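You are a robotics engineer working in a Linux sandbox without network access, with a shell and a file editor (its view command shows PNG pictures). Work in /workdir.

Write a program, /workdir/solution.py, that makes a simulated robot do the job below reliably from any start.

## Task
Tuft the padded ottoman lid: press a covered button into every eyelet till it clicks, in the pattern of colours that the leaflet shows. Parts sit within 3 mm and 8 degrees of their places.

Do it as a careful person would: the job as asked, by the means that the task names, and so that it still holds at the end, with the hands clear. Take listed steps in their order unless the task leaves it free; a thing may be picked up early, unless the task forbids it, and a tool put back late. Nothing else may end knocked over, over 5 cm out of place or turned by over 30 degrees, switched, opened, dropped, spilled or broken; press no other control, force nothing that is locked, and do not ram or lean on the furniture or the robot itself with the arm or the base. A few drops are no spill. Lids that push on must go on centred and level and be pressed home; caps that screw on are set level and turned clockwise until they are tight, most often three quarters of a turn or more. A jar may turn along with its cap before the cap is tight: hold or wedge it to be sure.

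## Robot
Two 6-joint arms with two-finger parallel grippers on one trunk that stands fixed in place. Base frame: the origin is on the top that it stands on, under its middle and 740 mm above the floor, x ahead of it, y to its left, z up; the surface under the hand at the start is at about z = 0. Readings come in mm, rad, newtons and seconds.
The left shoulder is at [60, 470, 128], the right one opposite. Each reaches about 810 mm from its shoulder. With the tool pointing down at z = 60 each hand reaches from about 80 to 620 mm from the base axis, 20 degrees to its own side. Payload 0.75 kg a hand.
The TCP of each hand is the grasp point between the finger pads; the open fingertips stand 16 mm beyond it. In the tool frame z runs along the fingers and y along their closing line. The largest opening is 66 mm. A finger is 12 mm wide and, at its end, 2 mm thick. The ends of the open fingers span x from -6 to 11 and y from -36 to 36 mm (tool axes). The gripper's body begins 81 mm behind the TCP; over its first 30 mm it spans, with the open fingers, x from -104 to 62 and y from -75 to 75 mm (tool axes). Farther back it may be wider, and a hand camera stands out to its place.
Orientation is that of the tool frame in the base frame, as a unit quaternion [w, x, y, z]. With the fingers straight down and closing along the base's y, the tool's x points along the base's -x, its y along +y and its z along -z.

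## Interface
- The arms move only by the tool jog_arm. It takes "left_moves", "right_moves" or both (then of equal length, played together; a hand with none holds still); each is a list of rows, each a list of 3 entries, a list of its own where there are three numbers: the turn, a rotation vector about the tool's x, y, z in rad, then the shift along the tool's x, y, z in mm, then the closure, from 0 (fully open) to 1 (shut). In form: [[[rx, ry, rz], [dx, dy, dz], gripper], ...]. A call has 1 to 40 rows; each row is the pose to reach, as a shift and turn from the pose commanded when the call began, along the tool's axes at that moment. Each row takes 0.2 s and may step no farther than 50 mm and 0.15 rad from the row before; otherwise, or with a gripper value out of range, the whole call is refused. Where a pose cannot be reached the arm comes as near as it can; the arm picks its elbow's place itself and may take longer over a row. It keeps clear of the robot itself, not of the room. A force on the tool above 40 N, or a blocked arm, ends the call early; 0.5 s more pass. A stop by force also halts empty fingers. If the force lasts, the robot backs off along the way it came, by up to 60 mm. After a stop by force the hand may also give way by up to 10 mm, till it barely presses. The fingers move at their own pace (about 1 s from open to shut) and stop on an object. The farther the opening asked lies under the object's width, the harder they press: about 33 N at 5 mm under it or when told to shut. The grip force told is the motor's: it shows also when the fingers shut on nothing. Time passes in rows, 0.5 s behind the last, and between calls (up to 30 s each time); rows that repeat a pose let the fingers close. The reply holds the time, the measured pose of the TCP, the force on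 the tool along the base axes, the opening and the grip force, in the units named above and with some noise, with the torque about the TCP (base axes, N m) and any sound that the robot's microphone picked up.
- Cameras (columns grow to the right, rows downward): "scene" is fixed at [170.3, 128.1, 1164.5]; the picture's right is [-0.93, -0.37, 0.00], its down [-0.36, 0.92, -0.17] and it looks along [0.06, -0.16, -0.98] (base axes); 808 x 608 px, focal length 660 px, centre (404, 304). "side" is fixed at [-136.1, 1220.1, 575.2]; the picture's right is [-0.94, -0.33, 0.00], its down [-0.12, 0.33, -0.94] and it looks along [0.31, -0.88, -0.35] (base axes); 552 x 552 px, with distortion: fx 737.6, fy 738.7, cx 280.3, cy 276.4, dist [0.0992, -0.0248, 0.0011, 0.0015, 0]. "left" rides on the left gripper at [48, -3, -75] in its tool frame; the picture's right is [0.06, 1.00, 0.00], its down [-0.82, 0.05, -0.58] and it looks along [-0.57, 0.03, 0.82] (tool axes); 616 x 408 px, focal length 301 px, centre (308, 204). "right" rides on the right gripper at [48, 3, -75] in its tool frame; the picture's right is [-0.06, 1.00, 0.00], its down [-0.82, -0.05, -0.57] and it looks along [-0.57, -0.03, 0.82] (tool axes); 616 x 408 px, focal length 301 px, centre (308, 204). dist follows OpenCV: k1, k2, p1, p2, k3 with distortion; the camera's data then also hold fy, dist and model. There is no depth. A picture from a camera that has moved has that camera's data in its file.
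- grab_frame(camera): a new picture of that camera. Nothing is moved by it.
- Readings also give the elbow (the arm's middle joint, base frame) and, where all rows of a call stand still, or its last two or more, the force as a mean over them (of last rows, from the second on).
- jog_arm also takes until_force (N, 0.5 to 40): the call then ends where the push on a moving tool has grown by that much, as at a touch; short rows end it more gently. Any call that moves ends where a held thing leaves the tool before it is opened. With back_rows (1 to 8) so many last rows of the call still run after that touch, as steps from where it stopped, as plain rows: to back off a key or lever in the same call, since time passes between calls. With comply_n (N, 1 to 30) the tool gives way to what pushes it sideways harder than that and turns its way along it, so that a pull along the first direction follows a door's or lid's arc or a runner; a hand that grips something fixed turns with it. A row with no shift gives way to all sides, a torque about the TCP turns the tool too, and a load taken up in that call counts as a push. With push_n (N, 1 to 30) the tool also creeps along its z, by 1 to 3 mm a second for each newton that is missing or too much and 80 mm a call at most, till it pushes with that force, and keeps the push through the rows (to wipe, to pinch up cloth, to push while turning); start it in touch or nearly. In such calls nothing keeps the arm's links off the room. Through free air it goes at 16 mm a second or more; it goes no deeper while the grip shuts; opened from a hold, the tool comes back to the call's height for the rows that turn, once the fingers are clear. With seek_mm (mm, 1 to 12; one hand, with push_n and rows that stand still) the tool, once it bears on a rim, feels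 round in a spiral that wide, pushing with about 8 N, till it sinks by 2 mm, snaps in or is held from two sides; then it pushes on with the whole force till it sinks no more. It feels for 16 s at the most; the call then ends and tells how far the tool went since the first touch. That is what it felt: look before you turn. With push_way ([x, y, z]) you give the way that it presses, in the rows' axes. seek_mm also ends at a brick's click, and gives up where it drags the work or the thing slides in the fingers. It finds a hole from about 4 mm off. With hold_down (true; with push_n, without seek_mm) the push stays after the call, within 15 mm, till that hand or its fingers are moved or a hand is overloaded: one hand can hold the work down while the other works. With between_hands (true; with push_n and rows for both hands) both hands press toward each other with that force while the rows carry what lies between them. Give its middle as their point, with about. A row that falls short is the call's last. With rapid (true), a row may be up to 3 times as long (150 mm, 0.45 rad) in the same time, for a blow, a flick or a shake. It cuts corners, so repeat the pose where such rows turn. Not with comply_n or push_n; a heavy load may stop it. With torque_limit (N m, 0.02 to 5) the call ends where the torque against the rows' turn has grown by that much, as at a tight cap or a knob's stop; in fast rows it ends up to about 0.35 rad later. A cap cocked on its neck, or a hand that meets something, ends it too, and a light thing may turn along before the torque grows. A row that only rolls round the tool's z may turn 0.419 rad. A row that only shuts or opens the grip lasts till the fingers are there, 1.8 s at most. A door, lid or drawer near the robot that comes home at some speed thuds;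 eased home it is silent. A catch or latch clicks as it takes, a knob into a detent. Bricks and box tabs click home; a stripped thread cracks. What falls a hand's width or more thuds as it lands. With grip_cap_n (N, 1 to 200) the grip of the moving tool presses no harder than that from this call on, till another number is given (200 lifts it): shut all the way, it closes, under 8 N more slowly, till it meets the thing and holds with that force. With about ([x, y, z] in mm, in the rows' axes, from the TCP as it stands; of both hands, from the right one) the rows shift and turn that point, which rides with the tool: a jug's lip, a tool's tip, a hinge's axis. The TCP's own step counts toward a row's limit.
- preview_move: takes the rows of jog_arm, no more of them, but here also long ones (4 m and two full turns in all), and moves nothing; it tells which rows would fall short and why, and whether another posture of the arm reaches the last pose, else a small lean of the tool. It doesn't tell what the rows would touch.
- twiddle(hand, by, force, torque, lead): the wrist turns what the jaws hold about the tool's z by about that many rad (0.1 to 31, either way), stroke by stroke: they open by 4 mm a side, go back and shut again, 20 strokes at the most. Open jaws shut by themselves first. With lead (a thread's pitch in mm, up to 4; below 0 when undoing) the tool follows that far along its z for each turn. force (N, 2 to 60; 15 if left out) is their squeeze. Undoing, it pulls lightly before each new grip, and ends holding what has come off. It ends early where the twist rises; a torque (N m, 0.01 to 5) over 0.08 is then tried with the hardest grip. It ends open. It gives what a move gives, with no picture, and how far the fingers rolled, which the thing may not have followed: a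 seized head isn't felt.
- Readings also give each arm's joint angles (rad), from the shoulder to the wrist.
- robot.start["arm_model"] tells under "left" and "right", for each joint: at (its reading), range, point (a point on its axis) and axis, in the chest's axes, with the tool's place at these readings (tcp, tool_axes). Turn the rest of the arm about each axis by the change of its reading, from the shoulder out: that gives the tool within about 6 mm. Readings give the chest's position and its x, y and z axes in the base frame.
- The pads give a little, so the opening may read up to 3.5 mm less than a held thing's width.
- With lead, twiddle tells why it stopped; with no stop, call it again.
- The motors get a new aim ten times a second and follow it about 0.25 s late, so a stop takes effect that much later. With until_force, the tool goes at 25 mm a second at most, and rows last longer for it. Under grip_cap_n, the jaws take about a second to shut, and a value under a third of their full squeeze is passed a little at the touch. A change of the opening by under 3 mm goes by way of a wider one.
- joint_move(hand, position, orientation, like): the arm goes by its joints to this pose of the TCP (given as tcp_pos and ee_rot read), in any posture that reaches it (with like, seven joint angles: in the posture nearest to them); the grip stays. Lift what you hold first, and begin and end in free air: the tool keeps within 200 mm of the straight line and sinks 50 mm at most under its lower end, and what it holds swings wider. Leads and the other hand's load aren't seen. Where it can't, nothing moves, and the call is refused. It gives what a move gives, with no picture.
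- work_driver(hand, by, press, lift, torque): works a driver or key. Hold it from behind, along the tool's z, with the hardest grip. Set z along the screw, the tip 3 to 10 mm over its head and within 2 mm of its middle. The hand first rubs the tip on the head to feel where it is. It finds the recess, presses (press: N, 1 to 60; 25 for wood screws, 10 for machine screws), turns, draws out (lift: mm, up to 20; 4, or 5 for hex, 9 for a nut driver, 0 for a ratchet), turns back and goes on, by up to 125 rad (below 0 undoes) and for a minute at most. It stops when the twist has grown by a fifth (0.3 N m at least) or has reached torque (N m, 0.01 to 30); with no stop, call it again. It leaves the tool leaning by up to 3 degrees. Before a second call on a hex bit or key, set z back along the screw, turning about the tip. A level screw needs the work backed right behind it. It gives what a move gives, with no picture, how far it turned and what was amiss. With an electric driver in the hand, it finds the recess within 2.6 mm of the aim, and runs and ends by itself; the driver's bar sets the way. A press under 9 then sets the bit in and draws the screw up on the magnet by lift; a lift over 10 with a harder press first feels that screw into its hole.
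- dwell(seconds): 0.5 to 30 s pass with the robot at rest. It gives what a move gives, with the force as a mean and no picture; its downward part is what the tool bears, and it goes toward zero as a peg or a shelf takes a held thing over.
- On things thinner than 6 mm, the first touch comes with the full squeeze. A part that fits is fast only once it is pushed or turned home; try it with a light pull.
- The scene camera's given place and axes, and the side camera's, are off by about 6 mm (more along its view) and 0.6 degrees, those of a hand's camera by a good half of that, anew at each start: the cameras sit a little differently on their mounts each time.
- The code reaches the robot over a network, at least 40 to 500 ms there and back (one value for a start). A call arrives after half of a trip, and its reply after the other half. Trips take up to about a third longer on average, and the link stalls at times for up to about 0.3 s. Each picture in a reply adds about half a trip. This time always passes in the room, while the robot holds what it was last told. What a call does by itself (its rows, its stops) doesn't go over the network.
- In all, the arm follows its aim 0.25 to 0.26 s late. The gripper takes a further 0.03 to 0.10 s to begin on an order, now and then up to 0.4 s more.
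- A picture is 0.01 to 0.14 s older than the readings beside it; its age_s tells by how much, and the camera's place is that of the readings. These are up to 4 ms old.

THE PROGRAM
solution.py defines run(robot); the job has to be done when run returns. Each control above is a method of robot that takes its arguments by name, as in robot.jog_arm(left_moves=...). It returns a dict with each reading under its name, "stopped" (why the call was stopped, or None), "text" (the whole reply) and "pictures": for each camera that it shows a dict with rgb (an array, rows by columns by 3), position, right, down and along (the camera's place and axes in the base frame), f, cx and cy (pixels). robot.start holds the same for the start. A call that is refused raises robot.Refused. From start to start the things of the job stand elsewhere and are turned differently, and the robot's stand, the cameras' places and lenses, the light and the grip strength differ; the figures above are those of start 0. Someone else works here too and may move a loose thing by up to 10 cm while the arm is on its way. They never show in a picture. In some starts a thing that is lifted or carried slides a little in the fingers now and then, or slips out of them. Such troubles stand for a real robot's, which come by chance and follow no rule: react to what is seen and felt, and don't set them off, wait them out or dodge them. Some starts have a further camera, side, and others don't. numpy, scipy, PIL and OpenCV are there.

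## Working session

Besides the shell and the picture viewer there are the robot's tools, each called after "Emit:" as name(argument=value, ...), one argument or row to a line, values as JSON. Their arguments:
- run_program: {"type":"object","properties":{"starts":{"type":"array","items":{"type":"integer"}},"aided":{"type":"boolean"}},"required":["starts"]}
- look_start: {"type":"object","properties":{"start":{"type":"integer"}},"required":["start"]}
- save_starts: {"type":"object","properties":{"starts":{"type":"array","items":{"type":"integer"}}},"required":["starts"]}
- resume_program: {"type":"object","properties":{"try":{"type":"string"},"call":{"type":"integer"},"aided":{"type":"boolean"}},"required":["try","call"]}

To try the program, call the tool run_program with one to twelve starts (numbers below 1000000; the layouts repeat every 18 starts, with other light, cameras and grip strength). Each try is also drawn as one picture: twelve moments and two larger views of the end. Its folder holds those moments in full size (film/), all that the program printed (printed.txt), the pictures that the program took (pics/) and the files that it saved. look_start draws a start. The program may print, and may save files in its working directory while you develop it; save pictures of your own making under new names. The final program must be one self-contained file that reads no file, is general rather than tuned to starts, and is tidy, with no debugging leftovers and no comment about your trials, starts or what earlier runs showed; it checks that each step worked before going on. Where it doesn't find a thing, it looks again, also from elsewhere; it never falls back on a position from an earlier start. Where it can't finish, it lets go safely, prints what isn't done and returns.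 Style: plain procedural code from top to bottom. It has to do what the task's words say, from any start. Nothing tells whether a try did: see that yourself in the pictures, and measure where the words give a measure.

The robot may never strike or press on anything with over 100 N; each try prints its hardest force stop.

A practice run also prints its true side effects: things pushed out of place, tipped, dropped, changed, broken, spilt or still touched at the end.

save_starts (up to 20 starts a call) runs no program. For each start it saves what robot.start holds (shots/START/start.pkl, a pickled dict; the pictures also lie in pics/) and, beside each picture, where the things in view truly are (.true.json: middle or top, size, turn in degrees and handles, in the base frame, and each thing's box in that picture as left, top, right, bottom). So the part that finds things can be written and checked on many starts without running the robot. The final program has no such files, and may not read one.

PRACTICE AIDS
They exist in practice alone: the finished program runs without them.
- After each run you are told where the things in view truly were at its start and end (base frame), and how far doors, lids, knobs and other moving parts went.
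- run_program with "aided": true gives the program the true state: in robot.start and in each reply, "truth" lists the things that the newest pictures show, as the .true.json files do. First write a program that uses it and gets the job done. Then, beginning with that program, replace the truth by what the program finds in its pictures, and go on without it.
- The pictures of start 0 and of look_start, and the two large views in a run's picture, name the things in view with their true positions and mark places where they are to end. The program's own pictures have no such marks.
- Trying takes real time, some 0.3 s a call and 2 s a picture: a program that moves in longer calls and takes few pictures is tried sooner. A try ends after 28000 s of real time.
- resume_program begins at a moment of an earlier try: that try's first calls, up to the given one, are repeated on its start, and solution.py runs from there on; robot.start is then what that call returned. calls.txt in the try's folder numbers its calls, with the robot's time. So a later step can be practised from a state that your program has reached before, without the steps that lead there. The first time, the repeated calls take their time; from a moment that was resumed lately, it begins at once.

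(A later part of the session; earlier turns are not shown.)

```bash
cd /workdir && cat dev/p2_scene.py dev/p3_calib.py
```

```text
# ---------------------------------------------------------------- the view from above

CELL = 2.0
MAP_X, MAP_Y = np.meshgrid(np.arange(720, 0, -CELL), np.arange(680, -680, -CELL), indexing="ij")
MAP_Z = 22.0


def sample(picture, pixels):
    """A one-channel picture's values at pixels (column, row)."""
    return map_coordinates(picture, [pixels[..., 1], pixels[..., 0]], order=1, mode="nearest")


def colours_at(picture, pixels):
    return np.stack([sample(picture[..., k], pixels) for k in range(3)], -1)


def map_points(z):
    return np.stack([MAP_X, MAP_Y, np.full(MAP_X.shape, z)], -1)


def map_cells(view, points):
    """The cells (column, row) of the map in which the scene camera shows the points."""
    flat = points + (view.place - points) * (MAP_Z - points[..., 2:]) / (view.place[2] - points[..., 2:])
    return np.stack([MAP_Y[0, 0] - flat[..., 1], MAP_X[0, 0] - flat[..., 0]], -1) / CELL


def map_point(view, cell, z):
    """The point at height z that a cell of the map shows."""
    flat = np.array([MAP_X[0, 0] - cell[1] * CELL, MAP_Y[0, 0] - cell[0] * CELL, MAP_Z])
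    return flat + (view.place - flat) * (z - MAP_Z) / (view.place[2] - MAP_Z)


def top_map(view):
    """The picture as a map of the table, in log colours, and which cells it covers."""
    pixels = project(view, map_points(MAP_Z)).astype(np.float32)
    rgb = cv2.remap(view.rgb, pixels, None, cv2.INTER_LINEAR, borderMode=cv2.BORDER_REPLICATE)
    covered = np.all((pixels > 1) & (pixels < np.array(view.rgb.shape[1::-1]) - 2), -1)
    return np.log(rgb + 4), covered


def blur(picture, sigma):
    return cv2.GaussianBlur(picture.astype(np.float32), (0, 0), sigma)


def tints(logs):
    """Redness, blueness and lightness of log colours."""
    return logs[..., 0] - logs[..., 1], logs[..., 2] - logs[..., 1], logs[..., 1]


def best_pose(view, picture, points, weights, middle, reach, step):
    """The pose of a thing at which the map's values at its points, weighted, are highest."""
    step = np.array([step, step, step / length(points[:, :2]).max()])
    for _ in range(4):
        x, y = grid(*(m + np.arange(-r, r + s / 2, s) for m, r, s in zip(middle[:2], reach, step)))
        shifts = np.stack([x, y, 0 * x], -1)[:, None]
        yaws = middle[2] + np.arange(-reach[2], reach[2] + step[2] / 2, step[2])
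        scores = np.array([sample(picture, map_cells(view, points @ rot_z(yaw).T + shifts)) @ weights
                           for yaw in yaws])
        i, j = np.unravel_index(scores.argmax(), scores.shape)
        middle, reach, step = np.array([x[j], y[j], yaws[i]]), step * 1.2, step * 0.4
    return middle, scores[i, j]


def spots(logs):
    """How much each cell differs from its surroundings, as eyelets and buttons do."""
    return length(blur(logs, 4.5 / CELL) - blur(logs, 13 / CELL))


def find_lid(view, logs):
    """The lid's pose, from its lattice of spots with plain cloth between them."""
    weights = np.r_[np.full(len(EYELETS), 1 / len(EYELETS)), np.full(len(CLOTH), -1 / len(CLOTH))]
    spot = spots(logs)
    pose, score = best_pose(view, np.tanh(spot / 0.35), np.vstack([EYELETS, CLOTH]), weights,
                            (360, 0, 0), (180, 240, 35 * DEG), 7.0)
    if score < 0.2:
        return None
    return best_pose(view, blur(spot, 1.0), EYELETS, np.ones(len(EYELETS)), pose, (8, 8, 2 * DEG), 2.0)[0]


def woodiness(logs):
    """About 0.11 on the bare table, in glare too, and near 0 on paper and cloth."""
    redness, blueness, _ = tints(logs)
    return redness + 0.45 * np.minimum(blueness, 0.15)


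def find_leaflet(view, logs, lid):
    """The middle of the leaflet's foot and its yaw, from its outline against the wood."""
    half = LEAFLET_WIDTH / 2
    outline = [(y, 0, 0, 1) for y in np.linspace(-half + 8, half - 8, 18)]
    outline += [(side * half, up, -side, 0) for side in (-1, 1) for up in np.linspace(8, 150, 9)]
    points = np.array([on_leaflet(y + dy * d, up + dup * d)
                       for y, up, dy, dup in outline for d in (5, -5)])
    paper = blur(np.clip((0.11 - woodiness(logs)) / 0.09, 0, 1), 2 / CELL)
    paper += 0.3 * blur(tints(logs)[2], 2 / CELL)
    pose, score = best_pose(view, paper, points, np.tile([1, -1], len(outline)) / len(outline),
                            (lid[0] + 230, 0, 0), (115, 240, 16 * DEG), 6.0)
    return pose if score > 0.2 else None


def on_leaflet(y, up):
    """A point of the leaflet's face, from the middle of its foot."""
    return np.array([up * np.sin(LEAFLET_LEAN), y, up * np.cos(LEAFLET_LEAN)])


def blobs(mask, least):
    """Outlines of a mask's patches that are at least so many mm thick."""
    size = int(least / CELL) | 1
    mask = cv2.morphologyEx(mask.astype(np.uint8), cv2.MORPH_OPEN, np.ones((size, size), np.uint8))
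    return cv2.findContours(mask, cv2.RETR_EXTERNAL, cv2.CHAIN_APPROX_NONE)[0]


def find_blocks(view, logs):
    """The poses of the blocks of pale wood."""
    _, blueness, light = tints(blur(logs, 0.7))
    lighter = light - np.median(light)
    pale = (lighter > 0.15) & (blueness < np.interp(lighter, (0.3, 0.6), (-0.12, -0.045)))
    blocks = []
    for outline in blobs(cv2.morphologyEx(pale.astype(np.uint8), cv2.MORPH_CLOSE, np.ones((3, 3))), 14):
        corners = np.array([map_point(view, c, BLOCK_SIZE[2] - 4)
                            for c in cv2.boxPoints(cv2.minAreaRect(outline))])
        long, short = sorted(np.diff(corners[:3], axis=0), key=length, reverse=True)
        if abs(length(long) - BLOCK_SIZE[0]) < 25 and abs(length(short) - BLOCK_SIZE[1]) < 25:
            blocks.append(np.r_[corners.mean(0)[:2], np.arctan2(long[1], long[0])])
    return blocks


def cover(view, points, grow):
    """The cells of the map that a convex thing with these corners hides."""
    mask = np.zeros(MAP_X.shape, np.uint8)
    hull = cv2.convexHull(np.round(map_cells(view, points)).astype(np.int32))
    cv2.fillConvexPoly(mask, hull, 1)
    cv2.polylines(mask, [hull], True, 1, max(1, int(2 * grow / CELL)))
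    return mask > 0


def box_corners(pose, size):
    return placed(np.array(list(itertools.product((-0.5, 0.5), (-0.5, 0.5), (0, 1)))) * size, pose)


def robot_cover(job, view):
    hidden = cover(view, np.array([(0, 0, 0), (0, 0, 60.0)]), 56)
    for arm in job.arms:
        foot, elbow = arm.shoulder * [1, 1, 0], true_pose(arm, arm.q)[2]
        hidden |= cover(view, foot[None], 102) | cover(view, np.array([foot, arm.shoulder]), 70)
        hidden |= cover(view, np.array([arm.shoulder, elbow]), 55)
        hidden |= cover(view, np.vstack([arm_spheres(arm, arm.q, arm.gap)[0], elbow]), 45)
    return hidden


def find_clutter(view, logs, unknown, lid):
    """Boxes (pose, size) round whatever else stands about; big things count as tall."""
    logs = blur(logs, 1.5)
    redness, blueness, _ = tints(logs)
    other = ((woodiness(logs) < 0.05) & (blueness < 0.09)) | (redness < -0.2) | (blueness < -0.25)
    joined = cv2.morphologyEx((other & unknown).astype(np.uint8), cv2.MORPH_CLOSE, np.ones((9, 9)))
    boxes = []
    for outline in blobs(joined, 14):
        x, y, w, h = cv2.boundingRect(outline)
        size = np.array([h * CELL, w * CELL, 25.0])
        middle = map_point(view, (x + w / 2, y + h / 2), 8.0)
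        if size.max() > 55:
            behind = np.array([0, 100.0, 0])
            middle, size = middle + np.sign(middle[1] - lid[1]) * behind / 2, size + behind + [0, 0, 245]
        boxes.append(((*middle[:2], 0.0), size))
    return boxes


def greyness(logs):
    redness, blueness, _ = tints(logs)
    return np.clip(1 - np.maximum(redness - 0.02, -0.1 - redness) / 0.08, 0, 1) \
        * np.clip(1 - np.maximum(-blueness, blueness - 0.15) / 0.08, 0, 1)


def colour_marks(logs):
    """For each colour of button, a measure that is about 1 higher on it than round it."""
    redness, blueness, light = tints(logs)
    return {"red": np.clip((redness - 0.1) / 0.45, 0, 1.2) * (blueness > -0.25),
            "blue": np.clip((blueness - 0.05) / 0.3, 0, 1.2) * (redness > -0.45),
            "white": np.maximum(greyness(logs) * (0.5 + 1.5 * (light - blur(light, 20 / CELL))), 0)}


def round_about(picture, radius, count, share):
    """For each cell, a quantile of the values on a circle round it."""
    turns = np.arange(count) * 2 * np.pi / count
    steps = np.round(np.c_[np.cos(turns), np.sin(turns)] * radius / CELL).astype(int)
    return np.sort([np.roll(picture, step, (0, 1)) for step in steps], 0)[int(share * count)]


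def find_buttons(job, view, marks, open_ground):
    """Whatever looks like a button, the likeliest first."""
    found = []
    supports = [box(job.lid, PADDING_SIZE)] + [box(pose, BLOCK_SIZE) for pose in job.blocks], []
    for colour, mark in marks.items():
        mark = blur(mark, 0.8)
        around = round_about(mark, 18, 16, 0.7)
        score = blur(round_about(mark, 6, 8, 0.3) - around, 1.2) * open_ground
        peaks = (score > 0.2) & (score == cv2.dilate(score, np.ones((9, 9))))
        for row, column in np.argwhere(peaks):
            ray = [map_point(view, (column, row), z) for z in (57.0, 28.0, 22.0)]
            under = [room_at(point - 12 * UP, supports) < 0 for point in ray[:2]]
            found.append(SimpleNamespace(colour=colour, score=score[row, column], axis=-UP,
                                         centre=ray[(under + [True]).index(True)]))
    found.sort(key=lambda b: -b.score)
    return [b for k, b in enumerate(found)
            if all(length(b.centre - other.centre) > 17 for other in found[:k])]


def times_near(places, button):
    return sum(length((place - button.centre)[:2]) < 15 for place in places)


def likeliest(job, buttons):
    """As many of the likeliest buttons of each colour as are still to be used."""
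    seats = placed(EYELETS, job.lid)[job.seated]
    for button in buttons:
        button.score *= 0.55 ** times_near(job.empty_places, button) * (not times_near(seats, button))
    buttons = sorted((b for b in buttons if b.score > 0.2), key=lambda b: -b.score)
    if job.pattern is None:
        return buttons[:len(EYELETS)]
    return [b for k, b in enumerate(buttons)
            if sum(other.colour == b.colour for other in buttons[:k]) < len(free_eyelets(job, b.colour))]


def free_eyelets(job, colour):
    return [k for k, wanted in enumerate(job.pattern) if wanted == colour and not job.seated[k]]


def survey(job):
    """Finds lid, leaflet, blocks, buttons and clutter in a new picture from above."""
    view = take_picture(job, "scene")
    if job.scene is not None:
        view.place, view.axes = job.scene
    logs, covered = top_map(view)
    lid = find_lid(view, logs)
    if lid is None:
        return None
    logs -= np.median(logs[cover(view, box_corners(lid, (150, 340, 45)), 0)], 0)
    leaflet = find_leaflet(view, logs, lid)
    if leaflet is None:
        return None
    if job.lid is None or length(placed(EYELETS, lid) - placed(EYELETS, job.lid)).max() > 10:
        job.lid = lid
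    job.leaflet, job.blocks = leaflet, find_blocks(view, logs)

    face = np.array([on_leaflet(side * LEAFLET_WIDTH / 2, up) for side in (-1, 1) for up in (0, 330)])
    face = placed(face, leaflet)
    ground = covered & ~robot_cover(job, view) & ~cover(view, face, 0)
    unknown = ground & ~cover(view, np.vstack([face, face * [1, 1, 0]]), 25)
    for pose, size in [(lid, LID_SIZE)] + [(pose, BLOCK_SIZE) for pose in job.blocks]:
        unknown &= ~cover(view, box_corners(pose, size), 8)
    job.loose = []
    rim = cover(view, box_corners(lid, LID_SIZE - np.array([0, 0, 20])), 1) \
        & ~cover(view, box_corners(lid, (200, 390, 50))[1::2], 0)
    marks = colour_marks(logs)
    marks["white"] *= ~rim
    buttons = find_buttons(job, view, marks, ground & (np.abs(MAP_Y) < 620) & (MAP_X < 690))
    for button in buttons:
        unknown &= ~cover(view, button.centre[None], 20 * (button.score > 0.45))
    job.clutter = find_clutter(view, logs, unknown, lid)
    tall = [box(pose, size) for pose, size in job.clutter if size[2] > 50], []
    job.loose = likeliest(job, [b for b in buttons if room_at(b.centre, tall) > 5])
    return view


def true_scene_camera(job, view, seen_lid):
    """Corrects the scene camera's pose so that it shows the eyelets where the hands do."""
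    spot = spots(top_map(view)[0])
    rows, columns = grid(np.arange(-4, 5), np.arange(-4, 5))
    pixels = []
    for cell in map_cells(view, placed(EYELETS, seen_lid)):
        near = cell + np.c_[columns, rows]
        weights = np.maximum(sample(spot, near) - 0.5 * sample(spot, near).max(), 0)
        pixels.append(project(view, map_point(view, weights @ near / weights.sum(), EYELET_Z)))
    true = resected(view, placed(EYELETS, job.lid), pixels, (5, 5, 10), 0.008)
    job.scene = true.place, true.axes


# ---------------------------------------------------------------- calibrating on the eyelets

def goldness(rgb):
    return ((rgb[..., 0] + rgb[..., 1]) / 2 - rgb[..., 2]) / (rgb.max(-1) + 15)


def find_rings(view):
    """The middles of the whole, free eyelet rings in a hand's picture; they are gold or glare."""
    rgb = blur(view.rgb, 0.7)
    cloth = cv2.medianBlur(rgb.astype(np.uint8), 91).astype(np.float32)
    lighter = np.log((rgb.mean(-1) + 4) / (cloth.mean(-1) + 4))
    brass = goldness(rgb) - goldness(cloth) + 0.75 * np.maximum(lighter, 0)
    height, width = brass.shape
    found = []
    for level in (0.24, 0.18, 0.31, 0.13):
        mask = (brass > level).astype(np.uint8)
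        for outline in cv2.findContours(mask, cv2.RETR_EXTERNAL, cv2.CHAIN_APPROX_NONE)[0]:
            x, y, w, h = cv2.boundingRect(outline)
            if len(outline) < 24 or min(x, y, width - x - w, height - y - h) < 1:
                continue
            rim = at_height(view, outline[:, 0].astype(float), EYELET_Z)[:, :2]
            middle = np.array(cv2.fitEllipse(rim.astype(np.float32))[0])
            radii = length(rim - middle)
            pixel = project(view, np.r_[middle, EYELET_Z])
            if (abs(radii.mean() / EYELET_RADIUS - 1) < 0.25 and radii.std() < 0.07 * EYELET_RADIUS
                    and all(length(pixel - other) > 5 for other in found)):
                found.append(pixel)
    return np.array(found).reshape(-1, 2)


def match_rings(view, pixels, lid, within):
    """Which eyelets the rings are, allowing a common shift: (eyelets, pixels, shift)."""
    offsets = (at_height(view, pixels, EYELET_Z)[:, None] - placed(EYELETS, lid))[..., :2]
    best, best_score = (np.zeros(0, int), pixels[:0], np.zeros(2)), -np.inf
    for shift in offsets[length(offsets) < within]:
        misses = length(offsets - shift)
        near = misses.min(1) < 0.15 * within + 4
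        score = near.sum() - length(shift) / within
        if score > best_score:
            which = misses.argmin(1)[near]
            best, best_score = (which, pixels[near], offsets[near, which].mean(0)), score
    return best


def on_hand(arm, view, errors):
    """The hand's camera in the tool frame."""
    place, axes = mount(arm, errors)
    return SimpleNamespace(f=view.f, middle=view.middle, place=place, axes=axes)


def find_finger_corners(arm, views):
    """The pixels of the open fingers' tips, which are dark and stay put while the rest moves."""
    grey = np.median([view.rgb.mean(-1) for view in views], 0)
    window = np.stack(np.meshgrid(*[np.arange(-24, 24, 0.25)] * 2), -1)
    seen = []
    for side, expected in zip((-1, 1), project(on_hand(arm, views[0], arm.errors), FINGER_CORNERS)):
        patch = sample(grey, expected + window)
        dark = patch <= np.mean(np.percentile(patch, (5, 70)))
        parts, stats = cv2.connectedComponentsWithStats(dark.astype(np.uint8))[1:3]
        finger = window[parts == 1 + stats[1:, cv2.CC_STAT_AREA].argmax()]
        seen.append(expected + finger[np.argmin(finger @ [side, 1.0])] - [side * 0.6, 0.6])
    return np.array(seen)


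def cloth_tint(views, lid):
    """The colour cast of the lid's grey cloth in these views."""
    logs = []
    for view in views:
        pixels = project(view, placed(CLOTH, lid))
        pixels = pixels[np.all((pixels > 5) & (pixels < view.middle * [1.95, 0.65]), 1)]
        logs += list(np.log(colours_at(blur(view.rgb, 2), pixels) + 4))
    return np.median(logs - np.mean(logs, 1, keepdims=True), 0)


def adjust(job, rings, fingers, lid_guess):
    """Fits both arms' errors and the lid's pose to all sightings; gives the rms in px."""
    spread = np.r_[[0.035] * 6, [0.02] * 6, 2, 2, 3, [0.006] * 3, [3.5] * 3]
    spread = np.r_[spread, spread, 15, 15, 0.03]
    prior = np.r_[np.zeros(42), lid_guess]

    def misses(x):
        left, right, lid = np.split(prior + x * spread, [21, 42])
        errors, eyelets = {"left": left, "right": right}, placed(EYELETS, lid)
        return np.concatenate(
            [project(hand_camera(arm, view, errors[arm.name]), eyelets[which]) - pixels
             for arm, view, which, pixels in rings]
            + [(project(on_hand(arm, view, errors[arm.name]), FINGER_CORNERS) - pixels) / 3
               for arm, view, pixels in fingers]).ravel()

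    x = (np.r_[job.arms[0].errors, job.arms[1].errors, job.lid] - prior) / spread
    x = least_squares(lambda x: np.r_[misses(x) / 3, x], x, max_nfev=6).x
    x = least_squares(lambda x: np.r_[2 * np.arcsinh(misses(x)), x], x, max_nfev=12).x
    job.arms[0].errors, job.arms[1].errors, job.lid = np.split(prior + x * spread, [21, 42])
    return np.sqrt(np.mean(np.minimum(misses(x) ** 2, 25)))


# Where on the lid to look (toward the arm's own side), from how far, heading and lean.
LID_VIEWS = [((-20, 100), 175, 0, -5), ((-20, 90), 250, 55, 5), ((0, 0), 260, 25, 35),
             ((-30, 120), 240, 0, -25), ((-10, 60), 250, -60, 15), ((20, 110), 220, -105, -10),
             ((30, -40), 210, -15, 30)]


def calibrate(job):
    """Looks at the eyelets with both hands, to learn where the hands truly are."""
    rings, fingers, lid_guess = [], [], job.lid
    for arm in job.arms:
        views = []
        for (x, y), distance, heading, lean in LID_VIEWS:
            target = placed(np.array([x, -arm.sign * y, EYELET_Z]), job.lid)
            options = viewpoints(job, arm, target, distance, 18 * DEG)
            view = view_from(job, arm, options,
                             np.abs(options.heading + arm.sign * heading * DEG) / (10 * DEG)
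                             + np.abs(options.lean - lean * DEG) / (5 * DEG))
            if view is None:
                continue
            which, pixels, _ = match_rings(view, find_rings(view), job.lid, 35)
            if len(which) >= 2:
                views.append(view)
                rings.append((arm, view, which, pixels))
                adjust(job, rings, fingers, lid_guess)
        if len(views) < 4:
            return False
        fingers.append((arm, views[0], find_finger_corners(arm, views)))
        arm.tint = cloth_tint([hand_camera(arm, view) for view in views], job.lid)
    return adjust(job, rings, fingers, lid_guess) < 1.5
```

```bash
cd /workdir && cat dev/p4_leaflet.py dev/p5_button.py dev/harness.py dev/tools.py; cat tmp/tr.py; ls tmp
```

```text
# ---------------------------------------------------------------- reading the leaflet

PANEL = (-135.0, 70.0)


def colour_of(logs):
    """The name of a log colour that is given relative to the lid's cloth."""
    redness, blueness, _ = tints(logs)
    if max(redness, blueness) > 0.28:
        return "red" if redness > blueness else "blue"
    return "white" if blueness > -0.3 else None


def read_panel(job, view):
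    """The colour of each eyelet in the leaflet's drawing from above; None if it is unclear."""
    up, y = np.meshgrid(PANEL[1] + np.arange(-60, 60, 0.5), PANEL[0] + np.arange(-90, 90, 0.5),
                        indexing="ij")
    pixels = project(view, placed(np.moveaxis(on_leaflet(y, up), 0, -1), job.leaflet))
    logs = np.log(cv2.remap(view.rgb, pixels.astype(np.float32), None, cv2.INTER_LINEAR) + 4)
    spot = np.tanh(length(blur(logs, 3) - blur(logs, 10)) / 0.3)
    column, row, scale, slant = grid(np.arange(140, 221, 1.5), np.arange(85, 156, 1.5),
                                     np.arange(0.53, 0.62, 0.015), np.arange(-2, 3) * 1.5 * DEG)
    drawn = np.vstack([EYELETS, CLOTH]) @ rot_z(slant) * scale[:, None, None]
    cells = drawn[..., 1::-1] + np.c_[column, row][:, None]
    values = sample(spot, cells)
    best = np.argmax(values[:, :len(EYELETS)].mean(1) - values[:, len(EYELETS):].mean(1))
    colours = colours_at(blur(logs, 2), cells[best])
    colours = colours[:len(EYELETS)] - np.median(colours[len(EYELETS):], 0)
    names = [colour_of(colour) for colour in colours]
    if any(name is None or (name == "white" and colour[1] < 0.3) for name, colour in zip(names, colours)):
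        return None
    return names


def read_pattern(job):
    """Looks at the leaflet until two views of it agree; gives the colours or None."""
    target = placed(on_leaflet(*PANEL), job.leaflet)
    square = rot_z(job.leaflet[2]) @ [np.cos(LEAFLET_LEAN), 0, -np.sin(LEAFLET_LEAN)]
    readings = []
    for arm in job.arms[::-1]:
        for distance, aside in ((230, 0), (270, 15), (200, -15), (310, -25)):
            options = viewpoints(job, arm, target, distance, 21 * DEG)
            view = view_from(job, arm, options,
                             angle(options.sight, rot_z(aside * DEG) @ square) / (5 * DEG))
            names = view and read_panel(job, view)
            if names in readings:
                return names
            readings += [names] if names else []
    return None


# ---------------------------------------------------------------- a button in a hand's picture

# Profiles of head and stem: (distance along the axis, radius).
HEAD = np.array([(UNDERSIDE, 12.0), (4.4, 13.15), (-3.8, 12.95), (-6.0, 9.9), (-8.0, 3.0)])
STEM = np.array([(UNDERSIDE, STEM_RADIUS), (STEM_TIP - 1.3, STEM_RADIUS), (STEM_TIP, 1.8)])
WAYS = np.stack([f(np.arange(0, 360, 6) * DEG) for f in (np.cos, np.sin)], -1)
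# The tilts at which a button comes to rest: on its stem, on stem and rim, on its rim, on its dome.
ON_STEM, PROPPED, ON_RIM, ON_DOME = 0.0, 59 * DEG, 97 * DEG, 165 * DEG


def surface(centre, axis, profile):
    circle = WAYS[::2] @ frame(axis).T[:2]
    return (centre + profile[:, :1, None] * axis + profile[:, 1:, None] * circle).reshape(-1, 3)


def resting_height(axis):
    """How high a button's centre is when it just touches the table."""
    return -surface(np.zeros(3), axis, np.vstack([HEAD, STEM]))[:, 2].min()


def lying_poses(eye, centre):
    """Poses that a loose button may have which a camera at `eye` shows at `centre`.

    Those that need a prop have a handicap. On the table, the tilt tells the height.
    """
    tilts = [(tilt, 0) for tilt in (ON_STEM, PROPPED, ON_RIM, ON_DOME, np.pi)]
    poses = []
    for tilt, handicap in tilts + [(tilt * DEG, 0.1) for tilt in (44, 77, 116, 134, 150)]:
        lower = (centre[2] - resting_height(tilted(tilt, 0.0))) * (centre[2] < MAP_Z + 3)
        poses += [(centre - lower * (eye - centre) / (eye - centre)[2], tilted(tilt, yaw), handicap)
                  for yaw in np.linspace(0, 2 * np.pi, 1 + int(26 * np.sin(tilt)), endpoint=False)]
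    return poses


def beyond(pixels, shape):
    """How far pixels lie outside the convex hull of the pixels `shape`."""
    return (pixels @ WAYS.T - (shape @ WAYS.T).max(0)).max(-1)


def rim_of(shape, spacing):
    """Evenly spaced points on a convex hull, and their outward normals."""
    hull = cv2.convexHull(shape.astype(np.float32))[:, 0].astype(float)
    sides = np.roll(hull, -1, 0) - hull
    ends = np.cumsum(length(sides))
    along = np.arange(0, ends[-1], spacing)
    k = np.searchsorted(ends, along)
    points = hull[k] + sides[k] - unit(sides[k]) * (ends[k] - along)[:, None]
    return points, unit(sides[k]) @ [[0, -1], [1, 0]]


def faces(view, centre, axis):
    """Whether the camera sees the side of the head that bears the stem."""
    return axis @ (view.place - centre) > UNDERSIDE


def areas(view, centre, axis, spacing):
    """Evenly spaced pixels well inside what is visible of the head and of the stem."""
    head, stem = (project(view, surface(centre, axis, profile)) for profile in (HEAD, STEM))
    pixels = project(view, centre) + spacing * np.stack(grid(*[np.arange(-16, 17)] * 2), -1)
    off_head, off_stem = beyond(pixels, head) / spacing, beyond(pixels, stem) / spacing
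    if faces(view, centre, axis):
        return pixels[(off_head < -1) & (off_stem > 0.5)], pixels[off_stem < 0]
    return pixels[off_head < -0.5], pixels[(off_stem < 0) & (off_head > 0)]


def outlines(view, centre, axis, spacing):
    """The visible outline, as (points, normals), of the head and of the stem."""
    head, stem = (project(view, surface(centre, axis, profile)) for profile in (HEAD, STEM))
    (head_rim, head_normals), (stem_rim, stem_normals) = rim_of(head, spacing), rim_of(stem, spacing)
    if faces(view, centre, axis):
        free, shown = beyond(head_rim, stem) > 1, np.full(len(stem_rim), True)
    else:
        free, shown = np.full(len(head_rim), True), beyond(stem_rim, head) > 1
    return (head_rim[free], head_normals[free]), (stem_rim[shown], stem_normals[shown])


def cropped(view, point, radius):
    """The part of a view round a point; the picture's border is repeated where it ends."""
    corner = np.round(project(view, point)) - radius
    rgb = cv2.warpAffine(view.rgb, np.c_[np.eye(2), -corner], (2 * radius, 2 * radius),
                         borderMode=cv2.BORDER_REPLICATE)
    return SimpleNamespace(**{**vars(view), "rgb": rgb, "middle": view.middle - corner})


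def cues(view, colour):
    """How much each pixel looks like a head of that colour, and like brass."""
    logs = np.log(blur(view.rgb, 0.6) + 4) - view.tint
    head = greyness(logs) if colour == "white" else colour_marks(logs)[colour]
    return np.clip(head, 0, 1), np.clip((-tints(logs)[1] - 0.3) / 0.3, 0, 1)


def rough_pose(view, looks, poses, reach, scale):
    """The best match among the poses (centre, axis, handicap), shifted by up to `reach` mm."""
    soft = blur(view.rgb, 0.5 * scale)
    dy, dx = np.gradient(soft, axis=(0, 1)) / (soft.mean(-1, keepdims=True) + 25) * scale
    edges = np.stack([dx * dx, 2 * dx * dy, dy * dy], -1).sum(-2)
    edges /= edges[..., :1] + edges[..., 2:] + 0.01
    head_look, brass_look = blur(looks[0], 0.5 * scale), blur(looks[1], 0.4 * scale)
    shifts = np.round(np.stack(grid(*[np.arange(-reach, reach + 0.1)] * 2), -1) * scale).astype(int)

    def at(picture, points):
        cells = (np.round(points).astype(int) @ [1, len(soft)])[:, None] + shifts @ [1, len(soft)]
        return np.take(picture.reshape(len(soft) ** 2, *picture.shape[2:]), cells, 0, mode="clip")

    def on_edge(points, normals):
        x, y = normals.T
        return np.einsum("psk,pk->s", at(edges, points), np.c_[x * x, x * y, y * y])

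    def step(look, points, normals):
        return (at(look, points - 1.3 * scale * normals) - at(look, points + 1.5 * scale * normals)).sum(0)

    scores = []
    for centre, axis, handicap in poses:
        head, stem = outlines(view, centre, axis, 2.5 * scale)
        in_head, in_stem = areas(view, centre, axis, 1.6 * scale)
        scores.append((on_edge(*head) + step(head_look, *head)) / len(head[0]) - handicap
                      + (step(brass_look, *stem) + 0.3 * on_edge(*stem) - 0.4 * len(stem[0])) / 18
                      + at(0.5 * head_look - 20 * brass_look, in_head).mean(0)
                      + at(brass_look - 0.5 * head_look - 0.2, in_stem).sum(0) / 30)
    scores -= 0.15 * (length(shifts) / (reach * scale)) ** 2
    k, j = np.unravel_index(scores.argmax(), scores.shape)
    centre, axis, _ = poses[k]
    return view.place + rays(view, project(view, centre) + shifts[j]) * length(centre - view.place), axis


def edge_points(view, look, points, normals, reach):
    """Along each normal that has one within reach, the edge at which the look ends."""
    offsets = np.arange(-reach - 2, reach + 2.1, 0.5)
    lines = points[:, None] + normals[:, None] * offsets[:, None]
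    colours, offsets = colours_at(view.rgb, lines), offsets[2:-2]
    change = length(colours[:, 4:] - colours[:, :-4])
    fading = sample(look, lines[:, :-4]) - sample(look, lines[:, 4:])
    strength = np.tanh(change / (colours[:, 2:-2].mean(-1) + 25) / 0.5) + fading
    peak = np.argmax(strength * np.exp(-0.4 * (offsets / reach) ** 2), 1)
    near = change * (np.abs(np.arange(len(offsets)) - peak[:, None]) <= 3)
    weights = np.maximum(near - 0.6 * near.max(1, keepdims=True), 0) + 1e-9
    found = points + normals * (weights @ offsets / weights.sum(1))[:, None]
    return found[strength[np.arange(len(peak)), peak] > 0.2]


def fit_button(view, colour, poses, reach, doubt):
    """The button of this colour within `reach` mm of one of the poses, or None.

    `doubt` tells by how many mm its distance from the camera may be off.
    """
    middle = np.mean([centre for centre, _, _ in poses], 0)
    scale = view.f / max((middle - view.place) @ view.axes[:, 2], 50)
    view = cropped(view, middle, int((reach + 36) * scale))
    looks = cues(view, colour)
    centre, axis = rough_pose(view, looks, poses, reach, scale)
    sight = frame(unit(centre - view.place))

    def pose(x):
        return centre + sight @ (x[:3] * [3, 3, doubt]), unit(axis + frame(axis)[:, :2] @ x[3:] * 3 * DEG)

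    def misses(x, edges):
        return [beyond(points, project(view, surface(*pose(x), profile))) / scale
                for points, profile in zip(edges, (HEAD, STEM))]

    def softened(x, edges):
        miss = np.concatenate(misses(x, edges)) / 0.3
        return np.r_[np.sign(miss) * np.sqrt(np.log1p(miss ** 2)), x]

    x = np.zeros(5)
    for within in (1.8, 1.2, 0.8):
        parts = outlines(view, *pose(x), 1.2 * scale)
        edges = [edge_points(view, look, *part, within * scale) for look, part in zip(looks, parts)]
        x = least_squares(softened, x, args=(edges,), max_nfev=10).x
    head = parts[0][0]
    share = np.sum(np.abs(misses(x, edges)[0]) < 0.35) / len(head)
    logs = np.log(np.median(colours_at(view.rgb, (head + head.mean(0)) / 2), 0) + 4) - view.tint
    debug(view=view, edges=edges, share=share, logs=logs, pose=pose(x), rough=(centre, axis), colour=colour, poses=poses, reach=reach, doubt=doubt)
    if share < 0.42 or colour_of(logs) != colour:
        return None
    return SimpleNamespace(colour=colour, centre=pose(x)[0], axis=pose(x)[1])


# ================================================================ dev harness
import pickle, time, traceback, sys, copy
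np.set_printoptions(precision=1, suppress=True, linewidth=170)
LOG = []; SPY = []; TEXT = []
def pack(rgb): return cv2.imencode('.png', np.asarray(rgb).astype(np.uint8)[..., ::-1])[1].tobytes()
def plain(x):
    if isinstance(x, SimpleNamespace): return SimpleNamespace(**{k: (v.astype(np.uint8) if k == 'rgb' else plain(v)) for k, v in vars(x).items() if k != 'robot'})
    if isinstance(x, (list, tuple)): return [plain(v) for v in x]
    return copy.deepcopy(x)
def note(tag, **kw):
    LOG.append(('note', dict(tag=tag, n=SPY[0].n, t=SPY[0].t, **{k: plain(v) for k, v in kw.items()})))
def debug(**kw):
    f = sys._getframe(1); note(f.f_code.co_name, caller=f.f_back.f_code.co_name, **kw)
def say(*a): TEXT.append('%4d %4.0f ' % (SPY[0].n, SPY[0].t) + ' '.join(str(x) for x in a))
class Spy:
    def __init__(self, robot):
        self.r = robot; self.start = robot.start; self.Refused = robot.Refused; self.truth = {}; self.t = 0; self.n = 0; SPY.append(self)
        self.keep('start', {}, robot.start)
    def keep(self, name, kw, r):
        d = {k: v for k, v in r.items() if k != 'pictures'}
        d['kw'] = kw; d['n'] = self.n
        d['pictures'] = {c: {**{k: v for k, v in p.items() if k != 'rgb'}, 'png': pack(p['rgb'])} for c, p in (r.get('pictures') or {}).items()}
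        self.t = r.get('time_s', self.t)
        LOG.append((name, d))
        if name in ('jog_arm', 'joint_move'):
            odd = [l for l in r['text'].split('\n') if not l.startswith(('left_', 'right_', 'time_s', 'chest', 'left joints', 'right joints', 'heard: snap', 'stops so far'))]
            odd = [l.replace('the force on the tool changed by as much as was asked; the commanded pose now lies on the row', 'touch')[:110] for l in odd]
            if odd: say('   !!', sys._getframe(4).f_code.co_name, sys._getframe(5).f_code.co_name, ' | '.join(odd)[:150])
    def __getattr__(self, name):
        def f(**kw):
            r = getattr(self.r, name)(**kw); self.n += 1; self.keep(name, kw, r); return r
        return f
_move = move
def move(job, arm, stops, *a, **kw):
    q0 = arm.q; c0 = inverse(arm, *arm.aim); trim = arm.trim
    r = _move(job, arm, stops, *a, **kw)
    note('move', arm=arm.name, q0=q0, c0=c0, stops=np.array(stops), cmd=inverse(arm, *arm.aim), q=arm.q, stopped=not r, kw=kw, trim=trim, caller=sys._getframe(1).f_code.co_name)
    return r
_hand_picture = hand_picture
def hand_picture(job, arm):
    v = _hand_picture(job, arm)
    note('view', arm=arm.name, index=len(LOG) - 1, errors=arm.errors, lid=np.array(job.lid), caller=sys._getframe(1).f_code.co_name, held=arm.held, **{k: x for k, x in vars(v).items() if k != 'rgb'})
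    return v
def traced(name, show):
    f = globals()[name]
    def g(*a, **k):
        t = time.process_time(); r = f(*a, **k)
        s = show(r, *a)
        if s is not None: say(name, s)
        return r
    globals()[name] = g
def tilt_of(b): return '%s %s t%.0f y%.0f' % (b.colour, b.centre, angle(b.axis, -UP) / DEG, np.arctan2(b.axis[1], b.axis[0]) / DEG)
def slant_of(h): return h and '%s s%.0f y%.2f' % (h.centre, np.arctan2(h.axis[0], h.axis[2]) / DEG, h.axis[1])
traced('inspect', lambda r, job, arm, b: '%s %s %s' % (r, arm.name, tilt_of(b)))
traced('pick', lambda r, job, b, g: '%s %s %s gap %.0f cost %.1f direct %s -> %.1f' % (r, g.arm.name, slant_of(g.hold), g.gap, g.cost, g.direct, g.arm.gap))
traced('measure_hold', lambda r, arm, v: '%s %s' % (r, slant_of(arm.held)))
traced('hover', lambda r, job, arm, goal: r and '%d %s' % (r[0], r[1] - placed(EYELETS[r[0]], job.lid)) or 'None')
traced('descend', lambda r, job, arm, q, *a: '%.1f %s' % (r, (true_pose(arm, arm.q)[0] - true_pose(arm, q)[0])[:2]))
traced('press', lambda r, *a: str(r))
traced('search', lambda r, *a: str(r and r.centre))
traced('line_up', lambda r, job, arm, start, *a: '%s %s' % (r is not None, forward(arm, arm.q)[0] - forward(arm, start)[0]))
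traced('find_mouth', lambda r, *a: None if r is not None else 'None')
traced('travel', lambda r, *a: None if r else 'False')
traced('plan_lay_down', lambda r, *a: str(r is not None))
traced('read_pattern', lambda r, *a: str(r and ''.join(c[0] for c in r)))
traced('calibrate', lambda r, job: '%s %s' % (r, job.lid * [1, 1, 1 / DEG]))
_survey = survey
def survey(job):
    r = _survey(job); note('survey', job=job, ok=r is not None); return r
_work_on = work_on
def work_on(job, button):
    say('---- work_on', button.colour, button.centre, 'score %.2f' % button.score, 'loose', len(job.loose), 'seated', job.seated.sum())
    return _work_on(job, button)
_run = run
def run(robot):
    spy = Spy(robot); t = time.time()
    try: _run(spy)
    except Exception: traceback.print_exc()
    pickle.dump(LOG, open('log.pkl', 'wb'))
    open('trace.txt', 'w').write('\n'.join(TEXT) + '\n')
    print('t %.0f real %.0f turns %d fails' % (spy.t, time.time() - t, sum('work_on' in l[:25] for l in TEXT)), [l[:40] for l in TEXT if 'False' in l[:32] or 'None' in l[:32]][:12])
import pickle, glob, json, sys, time, cv2, numpy as np
from types import SimpleNamespace
sys.path.insert(0, '/workdir/dev')
from view import sheet
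np.set_printoptions(precision=2, suppress=True, linewidth=170)
def load(run):
    return pickle.load(open(glob.glob(f'/workdir/runs/{run}/log.pkl')[0], 'rb'))
def rgb_of(p): return cv2.imdecode(np.frombuffer(p['png'], np.uint8), 1)[..., ::-1].astype(np.float32)
def as_view(p):
    l, _, r = np.linalg.svd(np.array([p[k] for k in ("right", "down", "along")]).T)
    return SimpleNamespace(rgb=rgb_of(p) if 'png' in p else np.asarray(p['rgb'], np.float32), f=p['f'], middle=np.array([p['cx'], p['cy']]), place=np.array(p['position'], float), axes=l @ r)
def scenes(L): return [as_view(d['pictures']['scene']) for n, d in L if n == 'grab_frame' and 'scene' in d['pictures']]
def views(L):
    out = []
    for i, (n, d) in enumerate(L):
        if n == 'note' and d['tag'] == 'view':
            v = SimpleNamespace(**d); v.rgb = rgb_of(L[d['index']][1]['pictures'][d['arm']]); v.at = i; v.call = L[d['index']][1]['n']; out.append(v)
    return out
def truth0(k):
    T = {}
    for f in glob.glob(f'/workdir/shots/{k % 18}/pics/*.true.json'):
        for t in json.load(open(f))['things']: T[(t['name'], tuple(t['centre']))] = t
    return list(T.values())
def u8(x): return np.clip(x, 0, 255).astype(np.uint8)
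def src(*parts): return ''.join(open(f'/workdir/dev/{p}.py').read() for p in parts)
def notes(L, tag=None, caller=None):
    return [SimpleNamespace(at=i, **d) for i, (n, d) in enumerate(L) if n == 'note' and (tag is None or d['tag'] == tag) and (caller is None or d.get('caller') == caller)]
PARTS = ('p1_base', 'p2_scene', 'p3_calib', 'p4_leaflet', 'p5_button', 'p6_plan', 'p7_job')
DBG = {}
def debug(**k): DBG.update(k)
def zoom(v, p, half=60, z=3, gamma=1.0):
    M = np.array([[z, 0, z * (half - p[0])], [0, z, z * (half - p[1])]], float)
    im = cv2.warpAffine(v.rgb.astype(np.float32), M, (int(2 * half * z), int(2 * half * z)), flags=cv2.INTER_CUBIC)
    im = u8(255 * (np.maximum(im, 0) / 255) ** gamma).copy()
    def dots(P, col, r=1):
        for q in np.reshape(P, (-1, 2)): cv2.circle(im, tuple(np.round(M @ np.r_[q, 1]).astype(int).tolist()), r, col, -1)
    return im, dots
# one line for each turn of a run
import sys,re
for run in sys.argv[1:]:
    print('==',run); line=''
    for l in open(f'/workdir/runs/{run}/trace.txt'):
        n,t,rest=l.split(None,2); rest=rest.strip()
        w=rest.split()
        if w[0]=='----':
            print(line); line='%s %s %s'%(n,w[2][0],re.search(r'\[.*?\]',rest).group(0).replace('. ',' ').replace('  ',' ').replace('.]',']'))
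        elif w[0]=='inspect': line+=' I'+(w[2][0]+':'+w[-2] if w[1]=='True' else 'F')
        elif w[0]=='pick': line+=' P'+w[2][0]+re.search(r' s(-?\d+)',rest).group(1)+('' if 'direct True' in rest else 'X')+('' if w[1]=='True' else '!F(%s)'%w[-1])
        elif w[0]=='measure_hold': line+=' m'+(re.search(r' s(-?\d+)',rest).group(1) if w[1]=='True' else 'F')
        elif w[0]=='hover': line+=' H'+w[1]
        elif w[0]=='descend': line+=' d'+str(round(float(w[1])))
        elif w[0]=='press': line+=' PRESS' if w[1]=='True' else ' press!F'
        elif w[0]=='plan_lay_down': line+=' LAY'+('' if w[1]=='True' else '!F')
        elif w[0]=='travel': line+=' tF'
        elif w[0]=='find_mouth': line+=' mouthF'
        elif w[0]=='search': line+=' SEARCH'+rest[6:]
        elif w[0]=='!!': line+='' if 'touch' in rest else ' !!'+rest[3:90]
        elif w[0]=='line_up': line+='' if w[1]=='True' else ' luF'
        else: line+=' '+rest
    print(line)
a.txt
an1.py
an2.py
an3.py
an4.py
an5.py
an6.py
b.txt
bench.pkl
bench.py
cal_009_start0.pkl
cue.py
dbg1.py
m0.png
m1.png
m2.png
mkbench.py
o1.txt
o2.txt
pf2.py
pf3.py
pf4.py
probe.pkl
probe.py
probe_fit.py
t1.py
t10.py
t11.py
t12.py
t13.py
t14.py
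t15.py
t16.py
t17.py
t18.py
t19.py
t2.py
t20.py
t3.py
t4.py
t5.py
t6.py
t7.py
t8.py
t9.py
tr.py
v1.py
v10.py
v11.py
v12.py
v13.py
v14.py
v2.py
v3.py
v4.py
v5.py
v6.py
v7.py
v8.py
v9.py
```

```bash
cd /workdir && python3 tmp/tr.py 013_start10 013_start12 013_start2 013_start16; cat tmp/v9.py tmp/v6.py tmp/v11.py
```

```text
== 013_start10
 calibrate True [351.2   1.4   0.1] read_pattern wbbwrwrwrwbbw
49 r [182 100 22] Ir:t0 d0 m22 Pr23 m22 H6 d2 d7 PRESS
74 r [574 318 22] Il:t0 d0 m22 Pl23 m23 H8 d0 d8 PRESS
98 r [ 466 -422  22] Ir:t0 d0 m23 Pr23 m23 H4 d1 d7 PRESS
123 b [110 -58 22] Il:t0 d0 m20 Pr23 m21 H1 d0 d7 PRESS
150 b [ 388 -402  22] Ir:t168 d-1 m149 Pr150X LAY m149 d4
169 b [ 504 -420  22] Ir:t97 d-1 m51 Pr52X LAY m51 d5
187 b [ 470 -356  22] Ir:t59 d1 m30 Pr30 m30 H11 d1 d8 PRESS
212 b [462 392 22] Il:t1 d0 m20 Pl23 m20 H2 d3 d8 PRESS
236 b [ 498 -136  22] Ir:t0 d-1 m7 Pr7 m7 H10 d3 d7 PRESS
262 w [ 138 -336  22] Ir:t0 d0 m21 Pr23 m22 H0 d1 d8 PRESS
288 w [174 190 22] Il:t0 d0 m21 Pl23 m21 H3 d1 d8 PRESS
312 w [188 -50 22] Ir:t0 d1 m23 Pr23 m23 H9 d0 d7 PRESS
337 w [366 430 22] Il:t58 d-1 m30 Pl30 m30 H5 d3 d9 PRESS
361 w [418 244 22] Il:t57 d20 Pl30!F(35.3)
370 w [190 320 22] Il:t180 d0 m-179 Pl180X LAY m-179 d2
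389 w [418 244 22] Il:t54 d15 Pl38!F(35.0)
399 w [136 160 22] Ir:t180 d0 m150 Pl150X LAY m149 d2
422 w [100 128 22] Ir:t100 d-1 m77 Pl75X LAY m70 d3
445 w [136 62 22] Ir:t59 d1 m31 Pl30 m31 H7 d0 d8 PRESS
471 w [418 244 22] Il:t58 d25 Pl23!F(35.2)
480 w [456 422 22] IF
487 w [418 244 22] Il:t57 d20 Pl30!F(34.8) SEARCH [238. 170.  22.]
502 w [238 170 22] IF
510 w [418 244 22] Il:t57 d16 Pl45!F(35.1)
520 w [418 244 22] Il:t55 d22 Pl45!F(35.0)
533 w [418 244 22] Il:t57 d24 Pl23!F(35.1) SEARCH [238. -64.  22.]
547 w [238 -64 22] IF
558 w [418 244 22] Il:t53 d16 Pl30!F(35.0)
568 w [418 244 22] Il:t58 d15 Pl45!F(34.9)
578 w [418 244 22] Il:t56 d19 Pl30!F(35.0) SEARCH [238. 170.  22.]
593 w [238 170 22] IF
601 w [418 244 22] Il:t57 d25 Pl23!F(34.9) SEARCH [418. 246.  22.]
619 w [418 246 22] Il:t57 d20 Pl45!F(34.6)
631 w [416 242 22] Il:t57 d14 Pl45!F(35.2)
641 w [416 242 22] Il:t55 d24 Pl23!F(46.1) SEARCH [418. 246.  22.]
660 w [418 246 22] Il:t58 d14 Pl45!F(35.2)
== 013_start12
 calibrate True [326.9  -1.4  -0.4] read_pattern wbbwrwrwrwbbw
49 r [ 116 -144  22] Ir:t0 d-1 m22 Pr23 m22 H4 d1 d8 PRESS
75 r [612 302 22] Il:t1 d0 m21 Pl23 m21 H6 d2 d7 PRESS
102 r [412 428 22] Il:t1 Pl23!F(45.5)
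110 r [474 386 22] Il:t57 d1 m32 Pl30 m32 H8 d2 d7 PRESS
135 b [ 204 -338  22] Ir:t100 d-1 m97 Pr98X LAY m95 d4
154 b [140 -4 22] Ir:t58 d1 m30 Pr30 m30 H11 d5 d2 d8 PRESS
181 b [ 442 -248  22] Ir:t0 d1 m33 Pr23 m32 H10 d2 d7 PRESS
206 b [220 436 22] Il:t0 d1 m23 Pl23 m22 H2 d0 d8 PRESS
232 b [ 452 -410  22] Ir:t0 d-2 m22 Pr23 m22 H1 d2 d8 PRESS
256 w [350 404 22] Il:t0 d1 m22 Pl23 m22 H3 d0 d7 PRESS
280 w [128 -88 22] Il:t0 d-1 m22 Pl23 m22 H5 d0 d6 PRESS
306 w [170 334 22] Il:t0 d0 m21 Pl23 m21 H7 d0 d7 PRESS
332 w [ 146 -264  22] Ir:t0 d0 m22 Pr23 m22 H9 d1 d8 PRESS
357 w [516 226 22] Il:t0 d0 m20 Pl23 m20 H12 d0 d7 PRESS
381 w [358 222 22] Il:t93 d0 m108 Pl105X LAY m108 d3
401 w [ 96 118 22] Ir:t57 d0 m31 Pl30 m32 H0 d1 d8 PRESS
== 013_start2
 calibrate True [346.3   1.4   0.4] read_pattern wbbwrwrwrwbbw
49 r [132 246 22] Il:t0 d0 m21 Pl23 m21 H8 d2 d8 PRESS
74 r [ 506 -366  22] Ir:t3 d0 m19 Pr23 m19 H4 d0 d7 PRESS
97 r [436 426 22] Il:t0 d1 m23 Pl23 m23 H6 d0 d8 PRESS
121 b [150 196 22] Il:t0 d0 m21 Pl23 m21 H2 d3 d8 PRESS
146 b [ 400 -412  22] Ir:t1 d-1 m21 Pr23 m21 H1 d2 d7 PRESS
169 b [ 186 -168  22] Il:t0 d-3 m21 Pl23 m21 H10 d0 d7 PRESS
194 b [490 -34 22] Ir:t0 d1 m14 Pr15 m14 H11 d0 d7 PRESS
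218 w [148 112 22] Ir:t0 d-1 m20 Pr23 m22 H7 d-2 d5 PRESS
244 w [194 340 22] Il:t0 d0 m23 Pl23 m22 H3 d3 d7 PRESS
267 w [ 174 -396  22] Ir:t2 Pr-30X!F(45.6)
274 w [494 188 22] Il:t58 d0 m31 Pl30 m32 H5 d1 d8 PRESS
303 w [ 144 -242  22] Ir:t0 d0 m22 Pr23 m21 H0 d2 d7 PRESS
328 w [ 98 312 22] Il:t0 d0 m21 Pl23 m21 H12 d2 d8 PRESS
356 w [ 164 -356  22] Ir:t180 d1 mF Pr150X LAY mF d2
375 w [ 98 -148  22] Ir:t100 d0 m53 Pr60X LAY m55 d4
395 w [126 -98 22] Ir:t58 d0 m30 Pr30 m30 H9 d6 d4 d8 PRESS
== 013_start16
 calibrate True [343.3   1.2   0.4] read_pattern wbbwrwrwrwbbw
49 r [ 130 -182  22] Ir:t0 d0 m22 Pr23 m22 H4 d1 d7 PRESS
74 r [526 276 22] Il:t0 d-1 m20 Pl23 m20 H8 d3 d8 PRESS
97 r [536 432 22] Il:t0 d0 m30 Pl30 m31 H6 d2 d7 PRESS
124 b [ 80 -296  22] Ir:t0 d1 m22 Pr23 m22 H1 d2 d8 PRESS
152 b [486 348 22] Il:t0 d-3 m22 Pl23 m22 H2 d0 d8 PRESS
175 b [ 248 -394  22] Ir:t0 d1 m22 Pr23 m22 H10 d1 d8 PRESS
199 b [ 542 -290  22] Ir:t1 d-2 m20 Pr23 m19 H11 d1 d7 PRESS
224 w [190 250 22] Il:t0 d0 m23 Pl23 m22 H3 d-1 d8 PRESS
251 w [ 132 -122  22] Il:t0 Pl23!F(45.8)
261 w [ 462 -388  22] Ir:t0 d-1 m22 Pr23 m22 H9 d2 d7 PRESS
285 w [144 322 22] Il:t0 d0 m23 Pl23 m22 H7 d2 d8 PRESS
311 w [118 -82 22] Il:t180 d0 mF Pr165X LAY mF d0
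332 w [ 88 -144  22] Il:t180 d0 m168 Pr165X LAY m163 d2
357 w [128 -90 22] Il:t166 d2 m165 Pl165X LAY tF m165 d0
377 w [128 -90 22] Il:t165 d-2 m166 Pl165X LAY tF m166 d2
396 w [390 422 22] Il:t96 d0 m58 Pl60X LAY m58 d3
415 w [140 158 22] Ir:t58 d-1 m30 Pl30 m30 H5 d2 d9 PRESS
443 w [304 222 22] Il:t100 d2 m116 Pl120X LAY m117 d3
463 w [ 98 116 22] Il:t55 d0 m33 Pl30 m33 H12 d1 d8 PRESS
489 w [130 -90 22] Il:t180 d1 mF Pr158X LAY mF d2
511 w [ 98 -142  22] Il:t99 d0 m96 Pr98X LAY m95 d3
535 w [ 530 -424  22] Ir:t57 d0 m31 Pr30 m31 H0 d1 d7 PRESS
# survey pictures with the found things drawn: v9.py RUN call...
import sys; sys.path.insert(0,'/workdir/dev')
from tools import *
exec(src(*PARTS))
L=load(sys.argv[1]); S=scenes(L); N=notes(L,'survey'); ims=[]; lab=[]
for n in map(int,sys.argv[2:]):
    k=max(i for i,s in enumerate(N) if s.n<=n); v=S[k]; job=N[k].job
    if job.scene is not None: v.place,v.axes=job.scene
    im=cv2.resize(u8(255*(v.rgb/255)**.8),None,fx=1.6,fy=1.6,interpolation=cv2.INTER_CUBIC)
    def P(p): return np.round((project(v,p)+.5)*1.6-.5).astype(np.int32)
    for pose,size,col in [(job.lid,LID_SIZE,(0,255,0))]+[(b,BLOCK_SIZE,(255,255,0)) for b in job.blocks]+[(p,s,(255,0,255)) for p,s in job.clutter]:
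        cv2.polylines(im,[cv2.convexHull(P(box_corners(pose,np.array(size))[0::2]))],True,col,1)
    cv2.polylines(im,[P(placed(np.array([on_leaflet(-210,0),on_leaflet(210,0),on_leaflet(210,300),on_leaflet(-210,300)]),job.leaflet))],True,(0,255,255),1)
    for b in job.loose:
        cv2.circle(im,tuple(P(b.centre).tolist()),16,(0,255,0),1); cv2.putText(im,'%s%.1f'%(b.colour[0],b.score),tuple((P(b.centre)+[14,-8]).tolist()),0,.45,(0,255,0),1)
    ims.append(im); lab.append(str(N[k].n)); print(N[k].n,[(np.round(p),s) for p,s in job.clutter])
sheet(ims,1 if len(ims)<3 else 2,'tmp/m0.png',1 if len(ims)<3 else .75,lab)
import sys; sys.path.insert(0,'/workdir/dev')
from tools import *
exec(src(*PARTS))
L=load(sys.argv[1]); F=notes(L,'fit_button')
want=list(map(int,sys.argv[2:]))
ims=[];lab=[]
for f in F:
    if f.n not in want: continue
    v=f.view; c,ax=f.pose; s=v.f/length(c-v.place)
    im,dots=zoom(v,project(v,c+14*ax),int(28*s),280/int(28*s),0.8)
    for part in outlines(v,c,ax,1.5): dots(part[0],(0,255,0))
    for e in f.edges: dots(e,(255,255,0),2)
    ims.append(im); lab.append('%d %s %.2f'%(f.n,f.caller,f.share))
sheet(ims,3,'tmp/m0.png',1,lab)
# true track of the button nearest to the hand: v11.py RUN a b
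import sys; sys.path.insert(0,'/workdir/dev')
from tools import *
exec(src(*PARTS))
L=load(sys.argv[1]); V=views(L)
for a,b in zip(map(int,sys.argv[2::2]),map(int,sys.argv[3::2])):
  last=None
  for i,(n,d) in enumerate(L):
    if n in('jog_arm','grab_frame') and a<=d['n']<=b:
        v=[v for v in V if v.at<i][-1]; arm=new_arm(v.arm); arm.errors=v.errors
        if v.arm+'_tcp_pos' not in d: continue
        arm.q=inverse(arm,*read_pose(d,arm)); tcp,R,_=true_pose(arm,arm.q)
        T=[t for t in d.get('truth',[]) if t['name']=='covered button']
        if not T: continue
        t=min(T,key=lambda t:length((tcp if last is None else last)-t['centre'])); last=np.array(t['centre'])
        print(d['n'],n[:4],d['time_s'],'tcp',tcp.round(0),'z',R[:,2].round(2),'y',R[:,1].round(2),'gap',d[v.arm+'_finger_gap'],'true',t['centre'],t['tilt'],[l for l in d['text'].split('\n') if 'heard' in l])
  print()
```

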